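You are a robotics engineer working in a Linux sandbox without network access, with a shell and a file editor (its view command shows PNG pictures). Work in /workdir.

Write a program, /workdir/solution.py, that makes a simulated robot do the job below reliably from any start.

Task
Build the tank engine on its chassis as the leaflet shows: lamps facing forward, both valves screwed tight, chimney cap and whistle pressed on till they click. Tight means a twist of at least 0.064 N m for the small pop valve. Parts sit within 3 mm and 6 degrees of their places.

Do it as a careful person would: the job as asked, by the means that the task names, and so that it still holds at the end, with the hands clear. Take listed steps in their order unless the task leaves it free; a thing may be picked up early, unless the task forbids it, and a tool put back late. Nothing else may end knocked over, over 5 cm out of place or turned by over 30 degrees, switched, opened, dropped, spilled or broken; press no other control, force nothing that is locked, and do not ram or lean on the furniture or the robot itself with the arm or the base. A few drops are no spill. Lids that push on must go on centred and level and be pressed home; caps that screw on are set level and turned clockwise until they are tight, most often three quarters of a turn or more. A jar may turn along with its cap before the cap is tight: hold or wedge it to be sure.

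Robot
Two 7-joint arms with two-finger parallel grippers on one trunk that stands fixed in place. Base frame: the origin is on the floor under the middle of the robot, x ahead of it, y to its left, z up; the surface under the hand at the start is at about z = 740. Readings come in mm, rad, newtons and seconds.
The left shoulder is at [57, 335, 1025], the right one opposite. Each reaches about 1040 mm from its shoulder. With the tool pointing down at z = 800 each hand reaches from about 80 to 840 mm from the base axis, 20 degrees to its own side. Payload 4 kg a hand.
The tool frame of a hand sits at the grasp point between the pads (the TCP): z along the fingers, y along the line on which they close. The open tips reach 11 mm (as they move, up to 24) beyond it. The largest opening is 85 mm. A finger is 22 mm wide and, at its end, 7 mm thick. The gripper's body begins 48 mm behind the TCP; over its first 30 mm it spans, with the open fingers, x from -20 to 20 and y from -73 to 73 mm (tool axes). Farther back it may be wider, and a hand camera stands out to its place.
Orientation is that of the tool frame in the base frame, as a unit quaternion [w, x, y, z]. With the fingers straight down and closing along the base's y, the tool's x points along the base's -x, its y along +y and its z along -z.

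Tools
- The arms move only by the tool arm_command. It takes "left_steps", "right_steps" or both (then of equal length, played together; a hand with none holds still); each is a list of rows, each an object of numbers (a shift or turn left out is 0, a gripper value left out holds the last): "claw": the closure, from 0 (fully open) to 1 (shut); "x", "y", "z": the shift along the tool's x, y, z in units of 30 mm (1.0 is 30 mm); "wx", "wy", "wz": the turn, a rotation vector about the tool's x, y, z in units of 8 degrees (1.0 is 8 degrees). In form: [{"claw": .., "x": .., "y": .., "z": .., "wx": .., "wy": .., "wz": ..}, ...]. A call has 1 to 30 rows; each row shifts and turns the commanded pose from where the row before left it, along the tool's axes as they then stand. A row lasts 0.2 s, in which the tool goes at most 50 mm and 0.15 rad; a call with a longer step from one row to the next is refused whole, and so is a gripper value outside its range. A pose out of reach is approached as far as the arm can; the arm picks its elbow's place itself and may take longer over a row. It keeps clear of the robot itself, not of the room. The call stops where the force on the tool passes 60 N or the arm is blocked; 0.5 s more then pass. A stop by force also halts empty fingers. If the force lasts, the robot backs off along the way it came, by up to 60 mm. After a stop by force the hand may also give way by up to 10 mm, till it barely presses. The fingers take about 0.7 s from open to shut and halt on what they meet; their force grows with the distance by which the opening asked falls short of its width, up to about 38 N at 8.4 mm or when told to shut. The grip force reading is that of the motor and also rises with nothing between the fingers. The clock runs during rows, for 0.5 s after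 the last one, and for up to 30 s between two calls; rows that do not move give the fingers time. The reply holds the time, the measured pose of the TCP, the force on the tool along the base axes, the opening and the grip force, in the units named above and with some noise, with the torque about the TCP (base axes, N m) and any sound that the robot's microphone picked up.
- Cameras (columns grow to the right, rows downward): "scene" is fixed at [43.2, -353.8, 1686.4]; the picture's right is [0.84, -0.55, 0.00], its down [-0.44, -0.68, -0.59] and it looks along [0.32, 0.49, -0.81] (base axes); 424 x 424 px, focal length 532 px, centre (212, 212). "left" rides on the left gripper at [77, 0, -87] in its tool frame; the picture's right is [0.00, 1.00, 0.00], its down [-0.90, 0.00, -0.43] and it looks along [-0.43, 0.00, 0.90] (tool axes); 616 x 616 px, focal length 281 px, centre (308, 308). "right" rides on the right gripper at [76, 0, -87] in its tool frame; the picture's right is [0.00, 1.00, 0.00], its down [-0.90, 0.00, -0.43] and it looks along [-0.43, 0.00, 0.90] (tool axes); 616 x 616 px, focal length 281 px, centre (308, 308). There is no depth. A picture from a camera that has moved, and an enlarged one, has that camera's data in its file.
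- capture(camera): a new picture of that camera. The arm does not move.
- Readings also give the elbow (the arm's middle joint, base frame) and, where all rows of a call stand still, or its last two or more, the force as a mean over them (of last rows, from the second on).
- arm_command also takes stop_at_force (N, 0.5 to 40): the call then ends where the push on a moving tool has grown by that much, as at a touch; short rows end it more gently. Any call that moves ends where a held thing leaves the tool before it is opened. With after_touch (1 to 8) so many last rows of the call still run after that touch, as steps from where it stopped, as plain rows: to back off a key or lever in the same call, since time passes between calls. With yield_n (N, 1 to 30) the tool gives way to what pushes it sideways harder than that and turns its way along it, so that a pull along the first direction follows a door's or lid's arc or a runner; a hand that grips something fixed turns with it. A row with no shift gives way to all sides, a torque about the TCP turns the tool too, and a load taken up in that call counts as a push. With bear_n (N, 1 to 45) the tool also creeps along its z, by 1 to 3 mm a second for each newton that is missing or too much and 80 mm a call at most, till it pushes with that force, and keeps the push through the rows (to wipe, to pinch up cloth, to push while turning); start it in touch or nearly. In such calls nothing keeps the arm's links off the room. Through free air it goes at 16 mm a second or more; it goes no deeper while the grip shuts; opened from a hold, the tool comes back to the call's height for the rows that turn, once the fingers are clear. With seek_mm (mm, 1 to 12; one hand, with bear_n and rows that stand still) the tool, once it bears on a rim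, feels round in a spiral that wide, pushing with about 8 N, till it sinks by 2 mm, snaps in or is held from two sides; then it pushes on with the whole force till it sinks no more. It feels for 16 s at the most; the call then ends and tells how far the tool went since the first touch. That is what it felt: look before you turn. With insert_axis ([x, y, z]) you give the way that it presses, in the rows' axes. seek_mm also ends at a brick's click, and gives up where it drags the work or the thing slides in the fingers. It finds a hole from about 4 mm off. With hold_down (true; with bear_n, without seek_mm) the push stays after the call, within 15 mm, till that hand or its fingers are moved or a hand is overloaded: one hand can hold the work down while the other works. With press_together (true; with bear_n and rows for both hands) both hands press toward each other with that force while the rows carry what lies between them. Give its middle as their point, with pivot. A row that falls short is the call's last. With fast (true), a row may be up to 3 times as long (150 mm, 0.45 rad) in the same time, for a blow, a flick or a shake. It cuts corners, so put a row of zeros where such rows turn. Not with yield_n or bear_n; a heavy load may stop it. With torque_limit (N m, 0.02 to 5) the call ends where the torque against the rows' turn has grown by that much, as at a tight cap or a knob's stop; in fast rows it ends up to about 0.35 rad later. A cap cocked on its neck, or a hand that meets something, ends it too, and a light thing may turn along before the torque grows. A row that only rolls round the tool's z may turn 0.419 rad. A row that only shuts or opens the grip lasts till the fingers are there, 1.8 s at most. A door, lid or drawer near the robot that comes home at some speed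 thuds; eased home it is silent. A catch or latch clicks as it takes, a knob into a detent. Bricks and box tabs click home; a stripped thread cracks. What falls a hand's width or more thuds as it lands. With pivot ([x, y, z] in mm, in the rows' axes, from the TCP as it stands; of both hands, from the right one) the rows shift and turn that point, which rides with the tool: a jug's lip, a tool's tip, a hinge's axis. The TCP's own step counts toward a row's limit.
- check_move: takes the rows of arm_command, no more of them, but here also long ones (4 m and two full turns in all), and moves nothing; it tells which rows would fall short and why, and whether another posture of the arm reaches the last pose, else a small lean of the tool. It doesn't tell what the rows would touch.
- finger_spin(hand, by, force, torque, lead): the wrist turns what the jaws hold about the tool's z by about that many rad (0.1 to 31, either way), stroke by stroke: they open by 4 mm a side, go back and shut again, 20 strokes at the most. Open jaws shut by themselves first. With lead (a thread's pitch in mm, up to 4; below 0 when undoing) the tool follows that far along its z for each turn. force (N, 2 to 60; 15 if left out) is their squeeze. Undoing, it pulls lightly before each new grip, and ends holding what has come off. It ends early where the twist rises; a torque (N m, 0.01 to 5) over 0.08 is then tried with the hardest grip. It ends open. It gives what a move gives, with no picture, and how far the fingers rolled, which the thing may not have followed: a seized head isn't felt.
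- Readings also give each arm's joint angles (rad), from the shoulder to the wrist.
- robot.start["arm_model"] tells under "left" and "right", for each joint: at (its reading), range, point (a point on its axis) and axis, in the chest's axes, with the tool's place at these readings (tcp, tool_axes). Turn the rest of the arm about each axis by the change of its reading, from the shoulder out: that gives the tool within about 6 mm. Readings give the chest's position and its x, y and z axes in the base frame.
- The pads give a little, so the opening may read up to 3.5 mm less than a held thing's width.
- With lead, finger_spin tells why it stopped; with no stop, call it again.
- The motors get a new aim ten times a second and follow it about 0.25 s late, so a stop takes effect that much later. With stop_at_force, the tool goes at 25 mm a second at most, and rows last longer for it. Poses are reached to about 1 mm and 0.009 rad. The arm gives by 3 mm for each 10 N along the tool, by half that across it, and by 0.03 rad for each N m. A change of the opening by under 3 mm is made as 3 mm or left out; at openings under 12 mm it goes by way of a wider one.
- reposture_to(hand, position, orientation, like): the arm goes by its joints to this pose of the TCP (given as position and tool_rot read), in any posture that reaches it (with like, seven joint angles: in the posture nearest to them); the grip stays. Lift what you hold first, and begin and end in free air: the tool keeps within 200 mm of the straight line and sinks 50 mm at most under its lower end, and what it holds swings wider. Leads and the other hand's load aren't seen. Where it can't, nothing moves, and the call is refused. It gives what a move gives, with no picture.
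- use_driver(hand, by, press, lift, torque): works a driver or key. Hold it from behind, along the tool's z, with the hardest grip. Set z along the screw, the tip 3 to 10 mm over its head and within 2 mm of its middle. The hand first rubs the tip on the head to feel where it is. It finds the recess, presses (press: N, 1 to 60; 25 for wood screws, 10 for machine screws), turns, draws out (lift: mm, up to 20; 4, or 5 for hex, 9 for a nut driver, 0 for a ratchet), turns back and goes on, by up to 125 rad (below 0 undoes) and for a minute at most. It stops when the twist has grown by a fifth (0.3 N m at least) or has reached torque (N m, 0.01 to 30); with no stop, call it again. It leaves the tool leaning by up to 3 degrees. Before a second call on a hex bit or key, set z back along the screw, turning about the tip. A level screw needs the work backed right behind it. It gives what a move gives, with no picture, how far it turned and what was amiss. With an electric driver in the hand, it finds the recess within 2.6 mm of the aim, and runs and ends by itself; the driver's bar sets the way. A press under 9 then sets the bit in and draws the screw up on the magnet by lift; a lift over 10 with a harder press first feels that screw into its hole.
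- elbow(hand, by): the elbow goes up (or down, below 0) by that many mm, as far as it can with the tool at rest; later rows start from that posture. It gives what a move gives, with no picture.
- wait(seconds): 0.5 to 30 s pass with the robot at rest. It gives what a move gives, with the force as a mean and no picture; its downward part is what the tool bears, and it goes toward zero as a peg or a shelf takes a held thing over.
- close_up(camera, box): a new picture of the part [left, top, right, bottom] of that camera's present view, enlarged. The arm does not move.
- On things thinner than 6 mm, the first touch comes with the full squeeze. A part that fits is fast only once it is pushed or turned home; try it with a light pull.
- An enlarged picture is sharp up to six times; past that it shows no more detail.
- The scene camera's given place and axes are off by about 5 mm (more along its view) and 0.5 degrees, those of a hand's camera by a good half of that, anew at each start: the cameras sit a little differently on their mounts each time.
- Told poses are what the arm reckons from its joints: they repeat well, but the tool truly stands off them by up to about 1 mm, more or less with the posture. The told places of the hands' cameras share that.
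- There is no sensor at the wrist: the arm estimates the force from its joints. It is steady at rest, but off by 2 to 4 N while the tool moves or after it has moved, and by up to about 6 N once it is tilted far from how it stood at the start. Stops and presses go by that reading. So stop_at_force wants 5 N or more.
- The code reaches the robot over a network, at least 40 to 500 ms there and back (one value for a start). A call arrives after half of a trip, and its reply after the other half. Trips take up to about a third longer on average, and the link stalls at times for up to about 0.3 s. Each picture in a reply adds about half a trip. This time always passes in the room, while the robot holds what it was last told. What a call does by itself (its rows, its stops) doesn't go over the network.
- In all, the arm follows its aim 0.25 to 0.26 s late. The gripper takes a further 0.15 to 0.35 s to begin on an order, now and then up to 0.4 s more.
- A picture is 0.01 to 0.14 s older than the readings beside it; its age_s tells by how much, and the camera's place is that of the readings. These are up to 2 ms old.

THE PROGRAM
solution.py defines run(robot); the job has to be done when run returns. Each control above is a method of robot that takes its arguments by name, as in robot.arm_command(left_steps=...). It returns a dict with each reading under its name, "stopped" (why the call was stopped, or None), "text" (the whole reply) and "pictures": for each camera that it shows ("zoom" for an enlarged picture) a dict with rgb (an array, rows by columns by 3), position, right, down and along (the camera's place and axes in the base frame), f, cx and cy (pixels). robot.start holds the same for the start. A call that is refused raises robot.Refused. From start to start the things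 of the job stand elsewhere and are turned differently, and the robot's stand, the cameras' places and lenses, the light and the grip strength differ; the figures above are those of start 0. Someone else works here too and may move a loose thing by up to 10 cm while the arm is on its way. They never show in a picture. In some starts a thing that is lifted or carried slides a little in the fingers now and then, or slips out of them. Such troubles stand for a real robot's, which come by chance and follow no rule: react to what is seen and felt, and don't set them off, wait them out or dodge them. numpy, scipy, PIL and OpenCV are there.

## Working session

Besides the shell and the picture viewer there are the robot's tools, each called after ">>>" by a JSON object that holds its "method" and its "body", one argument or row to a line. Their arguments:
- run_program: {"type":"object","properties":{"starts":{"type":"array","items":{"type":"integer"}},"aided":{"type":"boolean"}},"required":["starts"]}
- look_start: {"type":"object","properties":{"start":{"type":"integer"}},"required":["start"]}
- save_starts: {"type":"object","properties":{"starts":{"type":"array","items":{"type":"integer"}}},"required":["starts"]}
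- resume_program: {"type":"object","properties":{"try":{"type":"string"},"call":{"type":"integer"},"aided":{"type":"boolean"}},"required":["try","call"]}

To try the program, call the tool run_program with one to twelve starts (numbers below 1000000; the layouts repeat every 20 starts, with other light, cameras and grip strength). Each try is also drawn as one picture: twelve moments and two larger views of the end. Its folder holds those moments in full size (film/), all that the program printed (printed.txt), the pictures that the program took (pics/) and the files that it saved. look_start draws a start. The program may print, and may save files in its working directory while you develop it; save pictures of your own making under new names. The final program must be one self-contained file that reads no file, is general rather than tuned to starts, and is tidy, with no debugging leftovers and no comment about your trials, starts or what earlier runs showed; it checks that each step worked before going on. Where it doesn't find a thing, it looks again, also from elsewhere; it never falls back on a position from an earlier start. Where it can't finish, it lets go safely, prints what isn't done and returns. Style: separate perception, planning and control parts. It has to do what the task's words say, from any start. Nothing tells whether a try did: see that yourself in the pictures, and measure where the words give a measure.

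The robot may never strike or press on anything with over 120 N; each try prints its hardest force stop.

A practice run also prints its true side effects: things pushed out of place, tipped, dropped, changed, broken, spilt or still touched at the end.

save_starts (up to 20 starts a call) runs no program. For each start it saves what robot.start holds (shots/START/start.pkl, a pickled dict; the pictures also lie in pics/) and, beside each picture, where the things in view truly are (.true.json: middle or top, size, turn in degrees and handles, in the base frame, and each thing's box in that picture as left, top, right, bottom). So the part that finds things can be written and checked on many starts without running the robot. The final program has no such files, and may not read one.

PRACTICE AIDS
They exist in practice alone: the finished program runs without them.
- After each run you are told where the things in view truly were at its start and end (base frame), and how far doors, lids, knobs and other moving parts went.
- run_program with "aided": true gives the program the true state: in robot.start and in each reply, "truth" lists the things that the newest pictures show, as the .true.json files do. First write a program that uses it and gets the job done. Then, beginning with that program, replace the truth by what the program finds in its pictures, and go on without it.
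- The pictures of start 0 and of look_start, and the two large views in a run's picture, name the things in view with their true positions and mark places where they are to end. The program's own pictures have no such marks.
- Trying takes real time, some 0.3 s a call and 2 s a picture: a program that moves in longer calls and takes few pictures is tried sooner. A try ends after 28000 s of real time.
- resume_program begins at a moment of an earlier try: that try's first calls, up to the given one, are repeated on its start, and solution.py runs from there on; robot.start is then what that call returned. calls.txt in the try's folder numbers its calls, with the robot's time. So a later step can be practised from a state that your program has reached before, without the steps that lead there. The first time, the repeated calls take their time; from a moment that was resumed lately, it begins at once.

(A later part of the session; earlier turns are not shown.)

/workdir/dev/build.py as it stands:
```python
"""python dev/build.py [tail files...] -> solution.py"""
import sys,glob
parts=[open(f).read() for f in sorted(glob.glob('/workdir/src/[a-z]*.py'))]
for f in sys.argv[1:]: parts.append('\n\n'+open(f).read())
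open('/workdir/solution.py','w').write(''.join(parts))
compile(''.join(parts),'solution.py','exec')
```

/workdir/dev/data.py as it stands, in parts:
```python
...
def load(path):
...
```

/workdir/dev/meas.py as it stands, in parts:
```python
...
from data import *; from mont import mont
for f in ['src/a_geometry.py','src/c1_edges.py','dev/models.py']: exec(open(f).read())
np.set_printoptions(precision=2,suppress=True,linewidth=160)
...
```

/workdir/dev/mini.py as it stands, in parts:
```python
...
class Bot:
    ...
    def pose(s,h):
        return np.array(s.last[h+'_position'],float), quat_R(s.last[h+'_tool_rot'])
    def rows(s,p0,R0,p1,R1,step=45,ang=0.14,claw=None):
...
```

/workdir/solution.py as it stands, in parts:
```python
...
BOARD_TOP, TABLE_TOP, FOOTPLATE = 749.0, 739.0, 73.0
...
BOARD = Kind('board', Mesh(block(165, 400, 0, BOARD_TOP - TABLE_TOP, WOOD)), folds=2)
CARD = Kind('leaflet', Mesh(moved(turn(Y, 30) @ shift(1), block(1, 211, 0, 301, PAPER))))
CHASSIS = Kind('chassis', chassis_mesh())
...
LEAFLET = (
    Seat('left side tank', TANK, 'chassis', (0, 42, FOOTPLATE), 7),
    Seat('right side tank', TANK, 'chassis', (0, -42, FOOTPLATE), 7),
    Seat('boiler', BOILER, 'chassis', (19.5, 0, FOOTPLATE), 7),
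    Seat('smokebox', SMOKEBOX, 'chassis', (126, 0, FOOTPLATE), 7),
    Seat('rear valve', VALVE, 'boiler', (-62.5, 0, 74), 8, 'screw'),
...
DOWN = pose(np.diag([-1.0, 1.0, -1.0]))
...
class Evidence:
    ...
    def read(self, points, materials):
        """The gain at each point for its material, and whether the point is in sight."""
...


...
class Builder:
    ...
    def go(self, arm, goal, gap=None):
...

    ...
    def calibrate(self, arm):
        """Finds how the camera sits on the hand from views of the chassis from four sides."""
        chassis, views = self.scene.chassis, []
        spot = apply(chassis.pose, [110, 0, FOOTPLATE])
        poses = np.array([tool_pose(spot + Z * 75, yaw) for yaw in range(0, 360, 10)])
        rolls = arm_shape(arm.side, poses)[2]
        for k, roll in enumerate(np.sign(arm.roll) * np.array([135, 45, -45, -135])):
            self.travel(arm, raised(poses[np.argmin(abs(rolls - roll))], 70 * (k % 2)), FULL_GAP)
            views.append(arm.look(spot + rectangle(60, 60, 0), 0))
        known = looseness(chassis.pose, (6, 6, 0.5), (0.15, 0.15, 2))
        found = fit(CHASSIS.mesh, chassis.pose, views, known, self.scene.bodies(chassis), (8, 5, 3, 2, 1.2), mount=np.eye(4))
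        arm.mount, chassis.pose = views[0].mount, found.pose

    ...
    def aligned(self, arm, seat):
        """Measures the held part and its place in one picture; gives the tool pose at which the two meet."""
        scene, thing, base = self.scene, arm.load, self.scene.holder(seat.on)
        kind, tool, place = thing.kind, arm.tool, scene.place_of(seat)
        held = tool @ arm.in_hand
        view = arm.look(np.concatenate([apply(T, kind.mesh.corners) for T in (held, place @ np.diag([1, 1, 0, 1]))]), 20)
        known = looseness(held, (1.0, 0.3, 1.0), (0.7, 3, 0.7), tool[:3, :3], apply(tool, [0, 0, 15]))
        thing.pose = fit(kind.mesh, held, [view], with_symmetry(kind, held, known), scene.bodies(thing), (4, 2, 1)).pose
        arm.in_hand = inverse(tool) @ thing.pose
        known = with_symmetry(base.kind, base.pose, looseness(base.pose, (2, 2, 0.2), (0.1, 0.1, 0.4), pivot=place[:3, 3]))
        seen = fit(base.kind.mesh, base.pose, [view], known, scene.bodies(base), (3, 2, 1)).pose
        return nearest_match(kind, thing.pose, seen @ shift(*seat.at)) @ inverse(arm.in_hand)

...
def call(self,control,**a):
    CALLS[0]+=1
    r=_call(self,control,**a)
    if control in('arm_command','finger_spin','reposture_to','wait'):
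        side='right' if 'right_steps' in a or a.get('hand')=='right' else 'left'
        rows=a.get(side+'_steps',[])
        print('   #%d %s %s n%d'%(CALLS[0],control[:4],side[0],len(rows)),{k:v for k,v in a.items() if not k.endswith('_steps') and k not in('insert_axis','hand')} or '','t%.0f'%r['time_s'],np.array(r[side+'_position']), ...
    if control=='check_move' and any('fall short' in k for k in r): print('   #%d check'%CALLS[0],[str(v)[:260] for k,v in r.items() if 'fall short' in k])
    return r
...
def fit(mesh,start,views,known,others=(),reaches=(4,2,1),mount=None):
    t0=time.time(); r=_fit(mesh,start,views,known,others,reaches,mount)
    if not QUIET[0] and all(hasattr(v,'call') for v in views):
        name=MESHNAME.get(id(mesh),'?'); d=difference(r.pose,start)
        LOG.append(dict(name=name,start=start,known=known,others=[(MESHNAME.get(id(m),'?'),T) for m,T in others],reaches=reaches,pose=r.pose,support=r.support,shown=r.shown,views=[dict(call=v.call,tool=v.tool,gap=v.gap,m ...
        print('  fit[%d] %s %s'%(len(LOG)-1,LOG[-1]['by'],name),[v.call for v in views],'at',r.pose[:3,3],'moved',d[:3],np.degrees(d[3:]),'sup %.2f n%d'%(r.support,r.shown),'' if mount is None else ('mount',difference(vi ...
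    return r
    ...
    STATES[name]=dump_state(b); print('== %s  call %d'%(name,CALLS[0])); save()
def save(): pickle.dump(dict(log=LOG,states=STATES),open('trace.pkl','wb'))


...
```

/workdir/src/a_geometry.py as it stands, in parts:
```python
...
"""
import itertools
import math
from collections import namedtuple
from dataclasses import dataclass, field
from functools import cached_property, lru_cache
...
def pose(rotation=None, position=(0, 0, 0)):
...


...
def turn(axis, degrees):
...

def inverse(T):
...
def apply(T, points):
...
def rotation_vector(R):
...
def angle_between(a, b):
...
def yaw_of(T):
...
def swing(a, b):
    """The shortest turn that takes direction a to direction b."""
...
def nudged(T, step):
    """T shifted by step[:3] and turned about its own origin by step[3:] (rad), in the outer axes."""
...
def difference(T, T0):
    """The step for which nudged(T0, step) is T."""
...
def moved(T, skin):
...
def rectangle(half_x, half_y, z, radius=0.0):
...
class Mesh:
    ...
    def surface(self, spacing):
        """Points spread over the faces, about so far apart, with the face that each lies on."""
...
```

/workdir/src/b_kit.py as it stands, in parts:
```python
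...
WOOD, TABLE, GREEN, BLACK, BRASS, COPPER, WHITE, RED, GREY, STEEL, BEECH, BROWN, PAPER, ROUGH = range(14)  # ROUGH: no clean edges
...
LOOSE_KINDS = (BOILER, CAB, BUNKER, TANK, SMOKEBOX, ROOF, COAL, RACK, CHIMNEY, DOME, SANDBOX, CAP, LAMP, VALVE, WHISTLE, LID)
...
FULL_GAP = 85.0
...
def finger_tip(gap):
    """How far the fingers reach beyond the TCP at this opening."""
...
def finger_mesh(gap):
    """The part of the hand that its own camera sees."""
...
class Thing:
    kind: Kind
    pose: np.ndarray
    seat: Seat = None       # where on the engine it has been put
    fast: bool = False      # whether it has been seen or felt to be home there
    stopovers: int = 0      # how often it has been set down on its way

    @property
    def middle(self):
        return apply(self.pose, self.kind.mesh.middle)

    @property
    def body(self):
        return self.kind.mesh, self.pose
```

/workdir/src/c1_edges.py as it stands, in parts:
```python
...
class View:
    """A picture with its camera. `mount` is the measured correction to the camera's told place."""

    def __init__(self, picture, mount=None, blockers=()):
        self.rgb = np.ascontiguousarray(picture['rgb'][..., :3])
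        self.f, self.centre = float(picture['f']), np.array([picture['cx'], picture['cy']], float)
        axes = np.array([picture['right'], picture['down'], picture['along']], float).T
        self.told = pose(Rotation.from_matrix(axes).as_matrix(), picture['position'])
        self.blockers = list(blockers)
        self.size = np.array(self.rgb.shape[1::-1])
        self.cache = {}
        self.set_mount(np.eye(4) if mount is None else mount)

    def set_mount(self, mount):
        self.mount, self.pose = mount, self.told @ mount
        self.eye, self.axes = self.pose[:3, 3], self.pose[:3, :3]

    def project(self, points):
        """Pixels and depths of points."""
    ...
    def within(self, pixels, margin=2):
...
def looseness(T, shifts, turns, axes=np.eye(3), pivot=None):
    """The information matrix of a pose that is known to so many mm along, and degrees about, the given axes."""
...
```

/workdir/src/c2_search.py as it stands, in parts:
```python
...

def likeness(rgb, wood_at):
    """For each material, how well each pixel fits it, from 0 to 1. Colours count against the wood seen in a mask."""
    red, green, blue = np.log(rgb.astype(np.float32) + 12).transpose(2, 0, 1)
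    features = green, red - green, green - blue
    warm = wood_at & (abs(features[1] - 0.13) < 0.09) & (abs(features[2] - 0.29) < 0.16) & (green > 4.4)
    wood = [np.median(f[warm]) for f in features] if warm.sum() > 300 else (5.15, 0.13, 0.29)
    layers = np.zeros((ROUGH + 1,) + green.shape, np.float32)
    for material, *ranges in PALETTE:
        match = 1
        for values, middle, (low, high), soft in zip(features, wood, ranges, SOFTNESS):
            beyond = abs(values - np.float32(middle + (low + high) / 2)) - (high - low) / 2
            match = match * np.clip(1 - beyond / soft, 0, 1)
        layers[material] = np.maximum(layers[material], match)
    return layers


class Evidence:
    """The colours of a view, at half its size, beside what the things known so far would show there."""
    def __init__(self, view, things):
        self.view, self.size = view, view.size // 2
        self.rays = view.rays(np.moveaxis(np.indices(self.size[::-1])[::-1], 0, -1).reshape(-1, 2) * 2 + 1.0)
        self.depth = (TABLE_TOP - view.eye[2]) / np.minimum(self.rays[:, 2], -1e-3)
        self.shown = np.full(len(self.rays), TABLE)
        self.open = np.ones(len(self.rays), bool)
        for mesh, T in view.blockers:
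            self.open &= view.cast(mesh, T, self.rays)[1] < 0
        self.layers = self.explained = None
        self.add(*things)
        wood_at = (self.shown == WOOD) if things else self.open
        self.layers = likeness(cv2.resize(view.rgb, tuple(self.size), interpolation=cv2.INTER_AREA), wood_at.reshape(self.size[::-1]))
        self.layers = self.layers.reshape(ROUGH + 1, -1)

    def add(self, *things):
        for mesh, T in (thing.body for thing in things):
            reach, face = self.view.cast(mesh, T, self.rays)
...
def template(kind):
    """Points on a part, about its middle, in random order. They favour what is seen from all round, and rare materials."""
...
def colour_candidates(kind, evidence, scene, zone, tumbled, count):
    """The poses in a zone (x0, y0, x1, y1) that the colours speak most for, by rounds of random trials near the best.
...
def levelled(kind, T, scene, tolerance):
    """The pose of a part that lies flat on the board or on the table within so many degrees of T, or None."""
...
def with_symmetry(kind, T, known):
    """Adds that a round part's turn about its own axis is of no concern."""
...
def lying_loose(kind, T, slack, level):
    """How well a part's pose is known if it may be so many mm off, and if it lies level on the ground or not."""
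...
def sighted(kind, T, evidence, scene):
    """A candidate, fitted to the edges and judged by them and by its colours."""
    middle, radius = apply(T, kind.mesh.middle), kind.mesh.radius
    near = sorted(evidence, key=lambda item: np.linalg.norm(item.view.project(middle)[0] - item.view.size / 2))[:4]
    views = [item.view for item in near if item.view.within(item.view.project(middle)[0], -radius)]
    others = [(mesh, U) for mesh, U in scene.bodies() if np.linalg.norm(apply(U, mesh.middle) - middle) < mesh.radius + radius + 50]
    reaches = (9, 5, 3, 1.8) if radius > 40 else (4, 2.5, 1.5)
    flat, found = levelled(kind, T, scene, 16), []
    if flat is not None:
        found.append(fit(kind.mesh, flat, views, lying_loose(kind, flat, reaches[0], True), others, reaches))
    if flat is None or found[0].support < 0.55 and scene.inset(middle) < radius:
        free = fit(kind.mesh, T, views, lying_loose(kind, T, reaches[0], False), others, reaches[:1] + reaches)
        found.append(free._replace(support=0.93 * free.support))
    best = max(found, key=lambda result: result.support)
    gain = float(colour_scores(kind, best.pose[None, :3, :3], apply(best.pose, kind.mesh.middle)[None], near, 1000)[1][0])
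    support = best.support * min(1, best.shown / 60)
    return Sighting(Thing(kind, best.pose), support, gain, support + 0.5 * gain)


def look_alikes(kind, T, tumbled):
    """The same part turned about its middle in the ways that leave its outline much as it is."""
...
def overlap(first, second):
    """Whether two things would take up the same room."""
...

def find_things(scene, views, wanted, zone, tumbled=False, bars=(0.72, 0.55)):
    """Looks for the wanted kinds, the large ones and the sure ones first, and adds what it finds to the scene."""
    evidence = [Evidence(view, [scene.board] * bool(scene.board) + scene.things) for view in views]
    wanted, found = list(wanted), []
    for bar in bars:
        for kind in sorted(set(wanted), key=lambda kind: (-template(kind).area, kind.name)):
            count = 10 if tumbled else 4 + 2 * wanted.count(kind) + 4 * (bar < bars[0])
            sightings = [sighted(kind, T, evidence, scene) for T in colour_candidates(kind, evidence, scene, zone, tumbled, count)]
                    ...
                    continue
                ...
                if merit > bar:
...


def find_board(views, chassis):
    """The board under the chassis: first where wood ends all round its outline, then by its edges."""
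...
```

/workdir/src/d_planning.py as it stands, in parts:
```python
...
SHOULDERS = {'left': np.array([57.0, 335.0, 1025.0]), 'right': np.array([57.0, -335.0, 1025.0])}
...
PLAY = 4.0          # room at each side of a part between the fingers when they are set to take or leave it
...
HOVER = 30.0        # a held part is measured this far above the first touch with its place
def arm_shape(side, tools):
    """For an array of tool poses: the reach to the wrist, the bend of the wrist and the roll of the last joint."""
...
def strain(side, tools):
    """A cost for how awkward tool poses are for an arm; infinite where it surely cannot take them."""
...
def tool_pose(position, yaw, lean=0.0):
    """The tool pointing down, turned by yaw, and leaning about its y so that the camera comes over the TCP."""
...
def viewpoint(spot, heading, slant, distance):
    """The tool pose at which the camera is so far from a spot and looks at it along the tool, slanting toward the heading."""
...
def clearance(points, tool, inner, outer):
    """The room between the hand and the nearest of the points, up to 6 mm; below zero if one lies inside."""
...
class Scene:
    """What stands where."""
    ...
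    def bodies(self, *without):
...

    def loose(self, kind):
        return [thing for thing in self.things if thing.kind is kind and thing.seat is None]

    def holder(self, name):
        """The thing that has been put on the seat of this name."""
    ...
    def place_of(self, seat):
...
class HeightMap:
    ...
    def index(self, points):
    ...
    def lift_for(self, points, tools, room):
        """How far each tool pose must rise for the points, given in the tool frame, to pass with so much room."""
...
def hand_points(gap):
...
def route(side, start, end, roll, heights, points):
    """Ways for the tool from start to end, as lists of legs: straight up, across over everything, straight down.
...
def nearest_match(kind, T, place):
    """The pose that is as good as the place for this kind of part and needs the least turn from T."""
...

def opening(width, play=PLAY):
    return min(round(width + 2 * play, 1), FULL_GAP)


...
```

```bash
cd /workdir; python - <<'EOF'
import re
def sub(f,a,b,n=1):
    s=open(f).read(); assert a in s,(f,a); open(f,'w').write(s.replace(a,b) if n==0 else s.replace(a,b,n))
# kit
sub('src/b_kit.py',"""    stopovers: int = 0      # how often it has been set down on its way
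""","""    lost: bool = False      # whether it has failed to show at this pose
    stopovers: int = 0      # how often it has been set down on its way
""")
# view: tint shared by camera
sub('src/c1_edges.py','''    """A picture with its camera. `mount` is the measured correction to the camera's told place."""

    def __init__(self, picture, mount=None, blockers=()):
''','''    """A picture with its camera. `mount` is the measured correction to the camera's told place.

    `tints` collects the colour of the board's wood in the pictures of one camera.
    """

    def __init__(self, picture, mount=None, blockers=(), tints=None):
        self.tints = [] if tints is None else tints
''')
sub('src/c2_search.py','''def likeness(rgb, wood_at):
    """For each material, how well each pixel fits it, from 0 to 1. Colours count against the wood seen in a mask."""''',
'''def likeness(rgb, wood_at, tints):
    """For each material, how well each pixel fits it, from 0 to 1. Colours count against the wood seen in a mask, or before."""''')
sub('src/c2_search.py','''    wood = [np.median(f[warm]) for f in features] if warm.sum() > 300 else (5.15, 0.13, 0.29)
''','''    if warm.mean() > 0.1:
        wood = [np.median(f[warm]) for f in features]
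        tints.append(wood)
    else:
        wood = np.median(tints, 0) if tints else (5.15, 0.13, 0.29)
''')
sub('src/c2_search.py','''        self.layers = self.explained = None
        self.add(*things)
        wood_at = (self.shown == WOOD) if things else self.open
        self.layers = likeness(cv2.resize(view.rgb, tuple(self.size), interpolation=cv2.INTER_AREA), wood_at.reshape(self.size[::-1]))
        self.layers = self.layers.reshape(ROUGH + 1, -1)

    def add(self, *things):
''','''        self.things, self.explained = [], None
        self.add(*things)
        wood_at = (self.shown == WOOD) if (self.shown == WOOD).any() else self.open & (self.shown == TABLE)
        small = cv2.resize(view.rgb, tuple(self.size), interpolation=cv2.INTER_AREA)
        self.layers = likeness(small, wood_at.reshape(self.size[::-1]), view.tints).reshape(ROUGH + 1, -1)

    def add(self, *things):
        self.things += things
''')
sub('src/c2_search.py','''    others = [(mesh, U) for mesh, U in scene.bodies() if np.linalg.norm(apply(U, mesh.middle) - middle) < mesh.radius + radius + 50]
''','''    others = [thing.body for thing in evidence[0].things if np.linalg.norm(thing.middle - middle) < thing.kind.mesh.radius + radius + 50]
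''')
s=open('src/c2_search.py').read()
a=s.index('def find_things'); b=s.index('def find_board')
s=s[:a]+'''def best_reading(sighting, evidence, scene, tumbled, margin=0.0):
    """A sighting, or one of its look-alikes if that is better by a margin."""
    kind = sighting.thing.kind
    rivals = [sighted(kind, T, evidence, scene) for T in look_alikes(kind, sighting.thing.pose, tumbled)]
    return max([sighting] + rivals, key=lambda rival: rival.merit + margin * (rival is sighting))


def find_things(scene, views, wanted, zone, tumbled=False, bars=(0.72, 0.55)):
    """Looks for the wanted kinds, the large ones and the sure ones first, and notes what it finds in the scene."""
    evidence = [Evidence(view, scene.known()) for view in views]
    wanted, found = list(wanted), []
    for bar in bars:
        for kind in sorted(set(wanted), key=lambda kind: (-template(kind).area, kind.name)):
            candidates = [thing.pose for thing in scene.things if thing.kind is kind and thing.lost]
            candidates += colour_candidates(kind, evidence, scene, zone, False, 4 + 2 * wanted.count(kind) + 4 * (bar < bars[0]))
            candidates += colour_candidates(kind, evidence, scene, zone, True, 10) if tumbled else []
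            for sighting in sorted((sighted(kind, T, evidence, scene) for T in candidates), key=lambda sighting: -sighting.merit):
                if kind not in wanted or sighting.merit < bar - 0.15 or any(overlap(sighting.thing, other) for other in found):
                    continue
                thing, _, _, merit = best_reading(sighting, evidence, scene, tumbled)
                if merit > bar:
                    wanted.remove(kind)
                    found.append(thing)
                    scene.note(thing)
                    for item in evidence:
                        item.add(thing)
    return found


'''+s[b:]
open('src/c2_search.py','w').write(s)
sub('src/d_planning.py','''    def loose(self, kind):
        return [thing for thing in self.things if thing.kind is kind and thing.seat is None]
''','''    def known(self, *without):
        return [thing for thing in [self.board] + self.things if thing and not thing.lost and thing not in without]

    def loose(self, kind):
        return [thing for thing in self.known() if thing.kind is kind and thing.seat is None]

    def missing(self):
        kinds = [thing.kind for thing in self.known()]
        return [kind for kind in LOOSE_KINDS for _ in range(kind.count - kinds.count(kind))]

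    def note(self, found):
        """Takes in a thing that has been found. It stands for the nearest lost one of its kind, if there is any."""
        lost = [thing for thing in self.things if thing.kind is found.kind and thing.lost]
        if not lost:
            return self.things.append(found)
        thing = min(lost, key=lambda thing: np.linalg.norm(thing.middle - found.middle))
        thing.lost = False
        if not thing.seat or not is_at(thing.kind, found.pose, thing.pose):
            self.shift(thing, found.pose)
            thing.seat, thing.fast = None, False

    def shift(self, thing, T):
        """Gives a thing a new pose; what is seated on it goes along."""
        change, thing.pose = T @ inverse(thing.pose), T
        for other in self.things:
            if other.seat and self.holder(other.seat.on) is thing:
                self.shift(other, change @ other.pose)
''')
sub('src/d_planning.py','''def opening(width, play=PLAY):''','''def is_at(kind, T, place, shift_limit=2.2, turn_limit=4.5):
    error = difference(T, nearest_match(kind, T, place))
    return np.linalg.norm(error[:3]) < shift_limit and math.degrees(np.linalg.norm(error[3:])) < turn_limit


def opening(width, play=PLAY):''')
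EOF
cat > src/e_control.py <<'EOF'


# ======================================================================================
# Control
# ======================================================================================

ROW_SHIFT, ROW_TURN, ROWS = 45.0, 0.14, 30      # the longest row used, in mm and rad, and the rows in a call
LADEN_SHIFT = 30.0  # the longest row with a part in the hand
SQUEEZE = 10.0      # the fingers are asked to close this far into a part, which gives their full force
PARKING = {'left': (350.0, 660.0, 1080.0), 'right': (330.0, -560.0, 1080.0)}


class Setback(Exception):
    """A step did not work out. The job goes on from what a new look round `spot` shows."""

    def __init__(self, message, spot=None):
        super().__init__(message)
        self.spot = spot


class OutOfReach(Setback):
    """The arm cannot take a pose. It has not moved."""


def raised(T, height):
    return shift(z=height) @ T


def paced(start, legs, speed=ROW_SHIFT):
    """Poses one row apart along the legs of a way, slower at both ends of each leg."""
    poses = []
    for leg in legs:
        path = [poses[-1] if poses else start] + list(leg)
        steps = np.array([difference(b, a) for a, b in zip(path, path[1:])])
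        lengths = np.maximum(np.linalg.norm(steps[:, :3], axis=1) / speed, np.linalg.norm(steps[:, 3:], axis=1) / ROW_TURN) + 1e-9
        ends = np.cumsum(lengths)
        for count in itertools.count(1):
            marks = np.arange(count) + 0.5
            shares = np.minimum(1, np.minimum(marks, count - marks) / (1.5 if speed > 5 else 0.5))
            if shares.sum() >= ends[-1]:
                break
        for mark in np.cumsum(shares) / shares.sum() * ends[-1] if ends[-1] > 1e-4 else ():
            i = min(np.searchsorted(ends, mark), len(ends) - 1)
            poses.append(nudged(path[i], steps[i] * (1 - (ends[i] - mark) / lengths[i])))
    return poses


def rows_for(start, poses):
    rows = []
    for before, after in zip([start] + list(poses), poses):
        step = inverse(before) @ after
        values = np.concatenate([step[:3, 3] / 30, np.degrees(rotation_vector(step[:3, :3])) / 8])
        rows.append(dict(zip(('x', 'y', 'z', 'wx', 'wy', 'wz'), values.tolist())))
    return rows


class Link:
    """The calls to the robot, with the newest readings."""

    def __init__(self, robot):
        self.robot, self.readings = robot, dict(robot.start)

    def call(self, control, **arguments):
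        try:
            reply = getattr(self.robot, control)(**arguments)
        except self.robot.Refused as refusal:
            raise Setback(f'{control} was refused: {refusal}') from None
        self.readings.update(reply)
        return reply


@dataclass
class Load:
    """A thing in the fingers."""
    thing: Thing
    pose: np.ndarray        # in the tool frame
    width: float
    source: np.ndarray      # where it was taken from


class Arm:
    """An arm with its gripper and camera. Rows move a commanded pose that cannot be read; `aim` keeps track of it."""

    def __init__(self, link, side):
        self.link, self.side, self.load = link, side, None
        model = link.robot.start['arm_model'][side]
        self.roll_sign = np.sign(np.dot(model['axis'][-1], np.array(model['tool_axes'])[:, 2]))
        self.camera = View(link.robot.start['pictures'][side])
        self.aim, self.lens, self.mount = self.tool, inverse(self.tool) @ self.camera.told, np.eye(4)

    def reading(self, name):
        return self.link.readings[f'{self.side}_{name}']

    @property
    def tool(self):
        w, x, y, z = self.reading('tool_rot')
        return pose(Rotation.from_quat([x, y, z, w]).as_matrix(), self.reading('position'))

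    @property
    def gap(self):
        return float(np.clip(self.reading('finger_gap'), 0, FULL_GAP))

    @property
    def roll(self):
        return self.roll_sign * math.degrees(self.reading('joint angles')[-1])

    @property
    def parked(self):
        return np.linalg.norm(self.tool[:3, 3] - PARKING[self.side]) < 20

    def outline(self, gap=None):
        """Points on the hand and on what it holds, in the tool frame."""
        points = [hand_points(self.gap)] + ([] if gap is None else [hand_points(gap)])
        if self.load:
            points.append(apply(self.load.pose, self.load.thing.kind.mesh.surface(6.0)[0]))
        return np.concatenate(points)

    def send(self, poses, gap=None, **options):
        """Plays the poses row by row and tells why it stopped, if it did."""
        for first in range(0, len(poses), ROWS):
            chunk = poses[first:first + ROWS]
            rows = rows_for(self.aim, chunk)
            if gap is not None:
                rows[0]['claw'] = float(np.clip(1 - gap / FULL_GAP, 0, 1))
            stopped = self.link.call('arm_command', **{f'{self.side}_steps': rows}, **options)['stopped']
            self.aim = self.tool if stopped or 'bear_n' in options else chunk[-1]
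            if self.load and ('left the tool' in (stopped or '') or self.gap < max(self.load.width - SQUEEZE, 0) + 1.5):
                thing, thing.pose, thing.lost, self.load = self.load.thing, self.tool @ self.load.pose, True, None
                raise Setback(f'the {thing.kind.name} slipped out of the fingers', thing.middle)
            if stopped:
                return stopped
        return None

    def move(self, *legs, gap=None):
        """Goes through free air."""
        poses = paced(self.aim, legs, LADEN_SHIFT if self.load else ROW_SHIFT)
        if not poses and gap is None:
            return
        poses = poses or [self.aim]
        length = np.linalg.norm(poses[-1][:3, 3] - self.aim[:3, 3])
        stopped = self.send(poses, gap)
        error = difference(self.tool, self.aim)
        astray = np.linalg.norm(error[:3]) > 3 or np.linalg.norm(error[3:]) > 0.04
        self.aim = nudged(self.aim, error * (1 if astray else 0.5 * (length > 15)))
        if stopped or np.linalg.norm(error[:3]) > 8 or np.linalg.norm(error[3:]) > 0.1:
            raise Setback(f'the {self.side} arm did not arrive ({stopped or "it fell short"})', self.tool[:3, 3])

    def settle(self, goal, tolerance=0.3):
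        """Trims the commanded pose until the tool stands at the goal, against the friction in the joints."""
        for _ in range(4):
            error = difference(goal, self.tool)
            if np.linalg.norm(error[:2]) < tolerance and abs(error[2]) < 2 * tolerance and np.linalg.norm(error[3:]) < 0.012:
                break
            self.send(paced(self.aim, [[nudged(self.aim, error)]]))

    def lower(self, depth, force=8.0, speed=2.0):
        """Goes slowly down by so much and tells whether it met something."""
        return bool(self.send(paced(self.aim, [[raised(self.aim, -depth)]], speed), stop_at_force=force))

    def bear(self, force, rows=10, **options):
        """Presses straight down with a force and tells whether a click was heard."""
        self.send([self.aim] * rows, bear_n=force, insert_axis=(-Z @ self.aim[:3, :3]).tolist(), **options)
        return 'click' in self.link.readings['text']

    def set_gap(self, gap):
        self.send([self.aim], gap)

    def reaches(self, poses):
        """Whether the arm can go through these poses, each of which may be far from the one before."""
        return not self.link.call('check_move', **{f'{self.side}_steps': rows_for(self.aim, poses)}).get(
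            f'{self.side} hand would fall short')

    def look(self, points=None, margin=12.0):
        """A picture of the hand's camera, enlarged round the points with a margin in mm."""
        camera, size = self.camera, int(self.camera.size[0])
        camera.told = self.tool @ self.lens
        camera.set_mount(self.mount)
        if points is None:
            picture = self.link.call('capture', camera=self.side)['pictures'][self.side]
        else:
            pixels, depths = camera.project(points)
            low, high = np.clip(pixels.min(0), 0, size), np.clip(pixels.max(0), 0, size)
            side = int(np.clip((high - low).max() + 2 * margin * camera.f / np.median(depths), size / 6 + 1, size))
            left, top = np.clip((low + high - side) / 2, 0, size - side).astype(int).tolist()
            picture = self.link.call('close_up', camera=self.side, box=[left, top, left + side, top + side])['pictures']['zoom']
        return View(picture, self.mount, [(finger_mesh(round(self.gap)), self.tool)], camera.tints)


class Rig:
    """Both arms among the things of a scene. One works at a time while the other is parked."""

    def __init__(self, robot, scene):
        self.scene, self.link = scene, Link(robot)
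        self.arms = {side: Arm(self.link, side) for side in SHOULDERS}

    def heights(self, arm, margin):
        return self.scene.heights(arm.load and arm.load.thing, margin=margin)

    def above(self, arm, tool, least=0.0, gap=None):
        """A pose over this one at which the hand is clear of everything, at least so much higher."""
        return raised(tool, max(self.heights(arm, 2).lift_for(arm.outline(gap), tool[None], 6)[0], least))

    def withdraw(self, arm):
        arm.move([self.above(arm, arm.aim, 45)])

    def claim(self, arm):
        for other in self.arms.values():
            if other is not arm:
                self.park(other)

    def park(self, arm):
        if not arm.parked:
            poses = np.array([tool_pose(PARKING[arm.side], yaw) for yaw in range(0, 360, 15)])
            self.travel(arm, poses[np.argmin(abs(arm_shape(arm.side, poses)[2] - np.clip(arm.roll, -120, 120)))])

    def travel(self, arm, goal, gap=None):
        """Takes the tool over everything to the goal. The fingers change their opening once they are clear."""
        for up, across, down in route(arm.side, arm.aim, goal, arm.roll, self.heights(arm, 8), arm.outline(gap)):
            if arm.reaches(up + across[1::2] + down):
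                if gap is None or abs(gap - arm.gap) < 0.5:
                    return arm.move(up, across, down)
                arm.move(up)
                return arm.move(across, down, gap=gap)
        self.scene.refused.append((arm.side, goal))
        raise OutOfReach(f'the {arm.side} arm cannot get there')

    def rehearse(self, arm, *tools):
        """Makes sure, without moving, that the arm can go down to each of these poses in turn."""
        path, at, roll, heights = [], arm.aim, arm.roll, self.heights(arm, 8)
        for tool in tools:
            up, across, down = route(arm.side, at, tool, roll, heights, arm.outline())[0]
            path += up + across[3::4] + down
            at, roll = tool, arm_shape(arm.side, tool)[2]
            if not arm.reaches(path):
                self.scene.refused.append((arm.side, tool))
                raise OutOfReach(f'the {arm.side} arm cannot take the planned grip')
EOF
grep -n "heights(" src/*.py | head -20; python - <<'EOF'
import json,glob
for i in range(20):
    for t in json.load(open(f'/workdir/shots/{i}/pics/000_scene.true.json'))['things']:
        if 'leaf' in t['name'] or 'card' in t['name']: print(i,t)
EOF
```

```text
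src/c2_search.py:149:    terrain = scene.heights().at if tumbled else scene.ground
src/d_planning.py:175:    def heights(self, *without, margin=0):
src/d_planning.py:401:    heights = scene.heights(thing)
src/e_control.py:196:    def heights(self, arm, margin):
src/e_control.py:197:        return self.scene.heights(arm.load and arm.load.thing, margin=margin)
src/e_control.py:201:        return raised(tool, max(self.heights(arm, 2).lift_for(arm.outline(gap), tool[None], 6)[0], least))
src/e_control.py:218:        for up, across, down in route(arm.side, arm.aim, goal, arm.roll, self.heights(arm, 8), arm.outline(gap)):
src/e_control.py:229:        path, at, roll, heights = [], arm.aim, arm.roll, self.heights(arm, 8)
src/f_job.py:38:        heights = self.scene.heights(arm.load, margin=8)
src/f_job.py:51:        lift = self.scene.heights(arm.load, margin=2).lift_for(self.outline(arm, gap), tool[None], 6)[0]
```

```bash
cd /workdir; cat > src/f_job.py <<'EOF'


# ======================================================================================
# The job
# ======================================================================================

def corners_of(thing):
    return apply(thing.pose, thing.kind.mesh.corners)


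def square(spot, half):
    return np.array([spot[0] - half, spot[1] - half, spot[0] + half, spot[1] + half])


class Scout:
    """Takes the cameras round and keeps the scene up to date."""

    def __init__(self, rig):
        self.rig, self.scene = rig, rig.scene
        self.rounds = 0

    def view(self, spot, half, distance=300.0, slant=0.0, headings=range(0, 360, 30)):
        """A view of a square round the spot from the easiest heading, as a list of one, or of none if no arm gets there."""
        options = []
        for arm in self.rig.arms.values():
            tools = np.array([viewpoint(spot, heading, slant, distance) for heading in headings])
            tools[:, 2, 3] += self.rig.heights(arm, 2).lift_for(hand_points(FULL_GAP), tools, 20)
            costs = strain(arm.side, tools) + 12 * arm.parked + 0.04 * abs(arm_shape(arm.side, tools)[2] - arm.roll)
            options += [(cost, arm, tool) for cost, tool in zip(costs, tools) if np.isfinite(cost)]
        for _, arm, tool in sorted(options, key=lambda option: option[0])[:5]:
            with contextlib.suppress(OutOfReach):
                self.rig.claim(arm)
                self.rig.travel(arm, tool, FULL_GAP)
                return [arm.look(half and spot + rectangle(half, half, 0), 0)]
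        return []

    def circle(self, spot, half, distance):
        """Views of a spot from three sides, other ones each time."""
        self.rounds += 1
        return [view for k in range(3) for view in
                self.view(spot, half, distance, -22, 43 * self.rounds + 120 * k + np.array([0, -20, 20, -40, 40]))]

    def sweep(self, zone, slant):
        """Views that cover a zone (x0, y0, x1, y1) and overlap by half."""
        xs, ys = (np.linspace(low + 100, high - 100, math.ceil((high - low - 200) / step) + 1)
                  for low, high, step in zip(zone[:2], zone[2:], (195, 135)))
        return [view for k, y in enumerate(ys) for x in xs[::(-1) ** k]
                for view in self.view(np.array([x, y, BOARD_TOP]), 140, slant=slant)]

    def find_bench(self):
        """Finds the chassis, the board that it stands on and the leaflet behind, and calibrates the cameras on the way."""
        scene, views = self.scene, []
        for spots in ([(450, 450), (450, 200), (450, -50)], [(350, -300), (550, 100), (350, 600)]):
            views += [view for spot in spots for view in self.view(np.array([*spot, TABLE_TOP]), None, 430, headings=(60, 90, 120, 240, 270, 300))]
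            if find_things(scene, views, [CHASSIS], square((480, 150), 330), bars=(0.5,)):
                break
        else:
            return False
        scene.chassis = scene.things[0]
        for arm in sorted(self.rig.arms.values(), key=lambda arm: arm.parked):
            self.calibrate(arm)
            for view in views:
                if view.tints is arm.camera.tints:
                    view.set_mount(arm.mount)
        scene.board = find_board(views, scene.chassis)
        find_things(scene, views, [CARD], square(scene.board.pose[:2, 3] + [330, 0], 160), bars=(0.3,))
        return True

    def calibrate(self, arm):
        """Finds how the camera sits on the hand from views of the chassis from four sides."""
        chassis, views = self.scene.chassis, []
        spot = apply(chassis.pose, [110, 0, FOOTPLATE])
        tools = np.array([tool_pose(spot + Z * 75, yaw) for yaw in range(0, 360, 10)])
        rolls = arm_shape(arm.side, tools)[2]
        self.rig.claim(arm)
        for k, roll in enumerate(np.copysign(1, arm.roll) * np.array([135, 45, -45, -135])):
            with contextlib.suppress(OutOfReach):
                self.rig.travel(arm, raised(tools[np.argmin(abs(rolls - roll))], 70 * (k % 2)), FULL_GAP)
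                views.append(arm.look(spot + rectangle(60, 60, 0), 0))
        if len(views) > 1:
            known = looseness(chassis.pose, (6, 6, 0.5), (0.15, 0.15, 2))
            chassis.pose = fit(CHASSIS.mesh, chassis.pose, views, known, (), (8, 5, 3, 2, 1.2), mount=np.eye(4)).pose
            arm.mount = views[0].mount

    def survey(self, needed):
        """Sweeps the board, then again from other sides and further out, until none of the needed kinds is missing."""
        scene, views = self.scene, []
        for margin, slant in [(28, 0), (28, -20), (120, 12)]:
            half = BOARD.mesh.high[:2] + margin
            zone = np.concatenate([scene.board.pose[:2, 3] - half, scene.board.pose[:2, 3] + half])
            views = self.sweep(zone, slant) + views[:12]
            self.doubt(views)
            find_things(scene, views, scene.missing(), zone, tumbled=slant != 0 or any(thing.lost for thing in scene.things))
            if not set(needed) & set(scene.missing()):
                break

    def doubt(self, views):
        """Marks as lost the things that the views should show but do not."""
        for thing in self.scene.known(self.scene.board):
            inside = [view for view in views if view.within(view.project(thing.middle)[0], 15)]
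            if inside and thing.kind is not CARD:
                known = looseness(thing.pose, 1.2, 1.5, pivot=thing.middle)
                found = fit(thing.kind.mesh, thing.pose, inside, known, self.scene.bodies(thing), (2.5, 1.5))
                thing.lost = found.shown > 60 * (1 + thing.fast) and found.support < (0.2 if thing.fast else 0.28)

    def recheck(self, spot):
        """Looks round a spot and finds anew whatever is no longer where it was."""
        views = self.circle(np.array([*spot[:2], BOARD_TOP + 20]), 150, 330)
        self.doubt(views)
        lost = [thing.kind for thing in self.scene.things if thing.lost]
        find_things(self.scene, views, lost, square(spot, 150), tumbled=True)

    def confirm(self, thing, views):
        """Measures a loose thing closely. It is lost if the views do not show it."""
        scene, kind = self.scene, thing.kind
        evidence = [Evidence(view, scene.known(thing)) for view in views]
        sighting = best_reading(sighted(kind, thing.pose, evidence, scene), evidence, scene, False, 0.06)
        if sighting.merit < 0.5:
            thing.lost = True
            raise Setback(f'the {kind.name} is not where it was', thing.middle)
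        T = sighting.thing.pose
        known = lying_loose(kind, T, 1.5, levelled(kind, T, scene, 2) is not None)
        thing.pose = fit(kind.mesh, T, views, known, scene.bodies(thing), (1.5, 1)).pose

    def gauge(self, arm, view):
        """Measures how the held thing sits in the fingers."""
        thing, tool = arm.load.thing, arm.tool
        held, others = tool @ arm.load.pose, self.scene.bodies(thing)
        known = looseness(held, (1.0, 0.3, 1.0), (0.7, 3, 0.7), tool[:3, :3], apply(tool, [0, 0, 15]))
        thing.pose = fit(thing.kind.mesh, held, [view], with_symmetry(thing.kind, held, known), others, (4, 2, 1)).pose
        arm.load.pose = inverse(tool) @ thing.pose

    def line_up(self, arm, seat):
        """Measures the held part and its place in one picture; gives the tool pose at which the two meet."""
        scene, thing, base = self.scene, arm.load.thing, self.scene.holder(seat.on)
        place, thing.pose = scene.place_of(seat), arm.tool @ arm.load.pose
        view = arm.look(np.concatenate([corners_of(thing), apply(place, thing.kind.mesh.corners * [1, 1, 0])]), 20)
        self.gauge(arm, view)
        known = with_symmetry(base.kind, base.pose, looseness(base.pose, (2, 2, 0.2), (0.1, 0.1, 0.4), pivot=place[:3, 3]))
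        seen = fit(base.kind.mesh, base.pose, [view], known, scene.bodies(base), (3, 2, 1)).pose
        return nearest_match(thing.kind, thing.pose, seen @ shift(*seat.at)) @ inverse(arm.load.pose)

    def verify(self, arm, thing):
        """Makes sure that a part sits where it has been put."""
        scene, kind = self.scene, thing.kind
        view = arm.look(corners_of(thing), 20)
        known = with_symmetry(kind, thing.pose, looseness(thing.pose, (1, 1, 3), (3, 3, 3)))
        fit(kind.mesh, thing.pose, [view], known, scene.bodies(thing), (4, 2, 1))


class Builder:
    """Works through the leaflet."""

    def __init__(self, robot):
        self.scene = Scene()
        self.rig = Rig(robot, self.scene)
        self.scout = Scout(self.rig)
        self.unsure = []        # spots that need a new look

    def take(self, arm, move):
        """Looks at a loose part from just above, lowers the fingers round it, looks again and grips it."""
        rig, thing, planned = self.rig, move.thing, move.thing.pose
        grip, gap, name = inverse(planned) @ move.take.tool, opening(move.width, move.take.play), thing.kind.name
        rig.travel(arm, rig.above(arm, move.take.tool, 45, gap), gap)
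        self.scout.confirm(thing, [arm.look(corners_of(thing), 20)])
        if not is_at(thing.kind, thing.pose, planned, 4, 7):
            raise Setback(f'the {name} lies otherwise than it seemed')
        planned, tool = thing.pose, thing.pose @ grip
        depth = arm.aim[2, 3] - tool[2, 3]
        arm.move([raised(tool, depth)])
        if arm.lower(depth, speed=4):
            raise Setback(f'the fingers met something on their way to the {name}', thing.middle)
        arm.settle(tool, 0.7)
        self.scout.confirm(thing, [arm.look(corners_of(thing), 20)])
        if not is_at(thing.kind, thing.pose, planned, 3, 5):
            raise Setback(f'the {name} has moved', thing.middle)
        offset = difference(inverse(arm.tool) @ thing.pose @ grip, np.eye(4)) * [1, 0, 1, 0, 1, 0]
        arm.set_gap(move.width - SQUEEZE)
        if not -5.5 < arm.gap - move.width < 2.5:
            arm.set_gap(gap)
            raise Setback(f'the fingers did not close on the {name}', thing.middle)
        arm.load = Load(thing, nudged(np.eye(4), offset) @ inverse(grip), move.width, thing.pose)

    def release(self, arm, play):
        load, arm.load = arm.load, None
        arm.set_gap(opening(load.width, play))
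        self.rig.withdraw(arm)

    def set_down(self, arm, target, play):
        """Lowers the held part at a free place until it touches, and lets go."""
        thing = arm.load.thing
        self.rig.travel(arm, self.rig.above(arm, target @ inverse(arm.load.pose), 15))
        thing.pose = arm.tool @ arm.load.pose
        self.scout.gauge(arm, arm.look(corners_of(thing)))
        goal = nearest_match(thing.kind, thing.pose, target) @ inverse(arm.load.pose)
        depth = arm.aim[2, 3] - goal[2, 3]
        arm.move([raised(goal, depth)])
        arm.lower(depth - 4, speed=4) or arm.lower(9)
        thing.pose = arm.tool @ arm.load.pose
        self.release(arm, play)

    def put(self, arm, seat, move):
        """Lines the held part up with its seat, lowers it until it is felt to be in, and lets go."""
        rig, thing, hover = self.rig, arm.load.thing, move.leave.tool
        for attempt in range(4):
            rig.travel(arm, rig.above(arm, hover, seat.depth + HOVER))
            hover = goal = self.scout.line_up(arm, seat)
            if clearance(move.target.others, goal, move.width, opening(move.width, move.leave.play)) < -1.5:
                raise Setback(f'the {thing.kind.name} has shifted in the fingers')
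            height = arm.aim[2, 3] - goal[2, 3]
            arm.move([raised(goal, height)])
            if not arm.lower(height - seat.depth - 3, speed=4):
                arm.settle(raised(goal, seat.depth + 3), 0.5)
                arm.lower(seat.depth + 8)
            print('  PUT', seat.name, (arm.tool[:3, 3] - goal[:3, 3]).round(1))
            if seat.joint == 'click':
                print('  CLICK', arm.bear(30), (arm.tool[:3, 3] - goal[:3, 3]).round(1))
            if arm.tool[2, 3] - goal[2, 3] < (2.5 if seat.joint == 'loose' else 9):
                thing.pose, thing.seat = nearest_match(thing.kind, thing.pose, self.scene.place_of(seat)), seat
                thing.fast = seat.joint != 'screw'
                self.release(arm, move.leave.play)
                return self.scout.verify(arm, thing)
        raise Setback(f'the {seat.name} does not go into its place', goal[:3, 3])

    def tighten(self, thing):
        thing.fast = True

    def advance(self, seat):
        """Takes one step toward having a part fast on this seat."""
        scene, rig = self.scene, self.rig
        if scene.holder(seat.name):
            return self.tighten(scene.holder(seat.name))
        if not scene.loose(seat.kind):
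            return self.scout.survey([seat.kind])
        move = next_move(scene, seat)
        if not move:
            raise Setback(f'no grip is free for the {seat.name}', scene.loose(seat.kind)[0].middle)
        arm = rig.arms[move.side]
        rig.claim(arm)
        rig.rehearse(arm, move.take.tool, move.leave.tool)
        self.take(arm, move)
        if np.allclose(move.target.pose, scene.place_of(seat)):
            return self.put(arm, seat, move)
        move.thing.stopovers += 1
        self.set_down(arm, move.target.pose, move.leave.play)

    def recover(self):
        """Puts back what is in the hands and looks at the spots that are in doubt."""
        for arm in self.rig.arms.values():
            if arm.load:
                self.set_down(arm, arm.load.source, PLAY)
        while self.unsure:
            self.scout.recheck(self.unsure.pop())

    def undone(self):
        return [seat for seat in LEAFLET if not (self.scene.holder(seat.name) and self.scene.holder(seat.name).fast)]

    def build(self):
        tries = Counter()
        while self.undone() and tries[self.undone()[0].name] < 12:
            seat = self.undone()[0]
            tries[seat.name] += 1
            try:
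                self.recover()
                self.advance(seat)
            except Setback as setback:
                print(f'{seat.name}: {setback}')
                self.unsure += [] if setback.spot is None else [setback.spot]


def run(robot):
    builder = Builder(robot)
    if builder.scout.find_bench():
        builder.scout.survey(LOOSE_KINDS)
        builder.build()
    for arm in builder.rig.arms.values():
        builder.rig.park(arm)
    print('Not done:', ', '.join(seat.name for seat in builder.undone()) or 'nothing')
EOF
sed -i 's/^import itertools$/import contextlib\nimport itertools/; s/^from collections import namedtuple/from collections import Counter, namedtuple/; s/from dataclasses import dataclass, field/from dataclasses import dataclass/' src/a_geometry.py
cat > dev/trace.py <<'EOF'
import pickle, time, traceback, sys, io
np.set_printoptions(precision=1,suppress=True,linewidth=200)
KINDS={k.name:k for k in LOOSE_KINDS+(CHASSIS,BOARD,CARD)}
MESHNAME={id(k.mesh):n for n,k in KINDS.items()}
LOG=[]; CALLS=[0]; PICS=[0]; TXT=open('trace.txt','w'); VIEWS={}; FINDS=[]
_print=print
def log(*a): _print(*a,file=TXT,flush=True)
def print(*a,**k):
    log('**',*a); _print('#%d'%CALLS[0],*a)
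def v1(v,n=1): return '['+' '.join('%.*f'%(n,x) for x in v)+']'
_call=Link.call
def call(self,control,**a):
    r=_call(self,control,**a); CALLS[0]+=1
    if control in('arm_command','finger_spin','reposture_to','wait'):
        side='right' if 'right_steps' in a or a.get('hand')=='right' else 'left'
        rows=a.get(side+'_steps',[])
        log('   #%d %s %s n%d'%(CALLS[0],control[:4],side[0],len(rows)),' '.join('%s=%s'%(k[:4],v) for k,v in a.items() if not k.endswith('_steps') and k not in('insert_axis','hand')),'t%.0f'%r['time_s'],v1(r[side+'_position']),'F',v1(r[side+'_wrist_force'],0),'g',r[side+'_finger_gap'],r[side+'_grasp_force'],(r['stopped'] or '').replace('the force on the tool changed by as much as was asked','TOUCH').replace('stopped in ','').replace(' (%s hand)'%side,'').split('; the c')[0][:160],{k:str(v)[:200] for k,v in r.items() if not k.startswith(('left_','right_','chest','left joints','right joints','stopped')) and k not in('text','time_s','stopped','pictures','truth')} or '')
    if control=='check_move' and any('fall short' in k for k in r): log('   #%d check'%CALLS[0],[str(v)[:260] for k,v in r.items() if 'fall short' in k])
    return r
Link.call=call
_look=Arm.look
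def look(self,*a,**k):
    v=_look(self,*a,**k); v.call=PICS[0]; PICS[0]+=1; v.tool=self.tool; v.gap=self.gap; v.side=self.side
    VIEWS[v.call]=dict(tool=v.tool,gap=v.gap,mount=v.mount,side=v.side,by=traceback.extract_stack()[-2].name); return v
Arm.look=look
_fit=fit
def fit(mesh,start,views,known,others=(),reaches=(4,2,1),mount=None):
    r=_fit(mesh,start,views,known,others,reaches,mount); by=traceback.extract_stack()[-2].name
    if by!='sighted':
        name=MESHNAME.get(id(mesh),'?'); d=difference(r.pose,start)
        LOG.append(dict(name=name,start=start,known=known,others=[(MESHNAME.get(id(m),'?'),T) for m,T in others],reaches=reaches,pose=r.pose,support=r.support,shown=r.shown,views=[v.call for v in views],by=by))
        if by!='doubt' or r.support<.35: log('  fit[%d] %s %s'%(len(LOG)-1,by,name),[v.call for v in views],'at',v1(r.pose[:3,3]),'d',v1(d[:3]),v1(np.degrees(d[3:])),'sup %.2f n%d'%(r.support,r.shown),'' if mount is None else ('mount',v1(difference(views[0].mount,np.eye(4))*[1,1,1,57.3,57.3,57.3],2)))
    return r
_reading=best_reading
def best_reading(s,evidence,*a,**k):
    r=_reading(s,evidence,*a,**k); T=r.thing.pose
    log('  read',r.thing.kind.name,v1(T[:3,3]),'yaw %.0f tilt %.0f'%(yaw_of(T),angle_between(T[:3,2],Z)),'s%.2f g%.2f m%.2f'%r[1:],'' if r is s else 'FLIP from m%.2f'%s.merit); return r
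_find=find_things
def find_things(scene,views,wanted,zone,tumbled=False,**k):
    t0=time.process_time(); before=dump_scene(scene); r=_find(scene,views,wanted,zone,tumbled,**k)
    FINDS.append(dict(scene=before,views=[v.call for v in views],wanted=[w.name for w in wanted],zone=zone,tumbled=tumbled,k=k,after=dump_scene(scene),mounts=[v.mount for v in views]))
    left=[w.name for w in wanted]; [left.remove(t.kind.name) for t in r]
    (print if left else log)('find[%d]'%(len(FINDS)-1),[v.call for v in views],'%d of %d'%(len(r),len(wanted)),'NOT',left,'%.0fs'%(time.process_time()-t0)); return r
_next=next_move
def next_move(s,seat):
    t0=time.process_time(); mv=_next(s,seat)
    if mv:
        d=lambda T:'yaw %.0f lean %.0f'%(yaw_of(swing(T[:3,2],-Z)@T@DOWN),angle_between(T[:3,2],-Z)); g=inverse(mv.thing.pose)@mv.take.tool
        log('  plan %s %s cost %.0f w %.1f take[%.0f p%.1f %s] leave[%.0f p%.1f %s] tip %s to %s %.1fs'%(mv.thing.kind.name,mv.side,mv.cost,mv.width,mv.take.cost,mv.take.play,d(mv.take.tool),mv.leave.cost,mv.leave.play,d(mv.leave.tool),v1(apply(g,[0,0,finger_tip(mv.width)])),v1(mv.target.centre,0),time.process_time()-t0))
    return mv
STATES=[]
def dump_scene(s): return dict(things=[(t.kind.name,t.pose,t.seat and t.seat.name,t.fast,t.lost,t.stopovers) for t in s.things],board=s.board and s.board.pose,refused=list(s.refused))
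def load_scene(d,s=None):
    s=s or Scene(); seats={x.name:x for x in LEAFLET}
    s.things=[Thing(KINDS[n],T,seats.get(x),*r) for n,T,x,*r in d['things']]; s.board=None if d['board'] is None else Thing(BOARD,d['board'])
    s.chassis=next((t for t in s.things if t.kind is CHASSIS),None); s.refused=list(d['refused']); return s
def dump_state(b,name):
    return dict(name=name,scene=dump_scene(b.scene),unsure=list(b.unsure),arms={s:(a.aim,a.mount,a.lens,a.roll_sign,a.camera.f,list(a.camera.tints),a.load and (b.scene.things.index(a.load.thing),a.load.pose,a.load.width,a.load.source)) for s,a in b.rig.arms.items()},
      calls=CALLS[0],pics=PICS[0],readings={k:v for k,v in b.rig.link.readings.items() if k not in('pictures','truth')})
def load_state(robot,st):
    class R: start=dict(st['readings'],pictures={s:dict(rgb=np.zeros((616,616,3),'u1'),f=st['arms'][s][4],cx=308,cy=308,right=X,down=Y,along=Z,position=X) for s in SHOULDERS})
    b=Builder(R); b.rig.link.robot=robot; load_scene(st['scene'],b.scene); b.unsure=list(st['unsure'])
    for s,a in b.rig.arms.items():
        a.aim,a.mount,a.lens,a.roll_sign,_,a.camera.tints,l=st['arms'][s]; a.load=l and Load(b.scene.things[l[0]],*l[1:])
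    CALLS[0]=st['calls']; return b
def mark(b,name):
    STATES.append(dump_state(b,name)); log('== [%d] %s  call %d'%(len(STATES)-1,name,CALLS[0])); save()
def save(): pickle.dump(dict(log=LOG,states=STATES,views=VIEWS,finds=FINDS),open('trace.pkl','wb'))
_advance=Builder.advance
def advance(self,seat): mark(self,seat.name); return _advance(self,seat)
Builder.advance=advance
_recheck=Scout.recheck
_run=run
def guarded(f,*a):
    try: f(*a)
    except Exception: print(traceback.format_exc()[-1500:])
    save(); log('cpu %.0f'%time.process_time())
def run(robot): guarded(_run,robot)
EOF
cat > dev/exp2.py <<'EOF'
def main(robot):
    b=Builder(robot)
    if b.scout.find_bench(): mark(b,'bench'); b.scout.survey(LOOSE_KINDS); mark(b,'surveyed')
def run(robot): guarded(main,robot)
EOF
python dev/build.py dev/trace.py dev/exp2.py && echo ok
```

```text
ok
```

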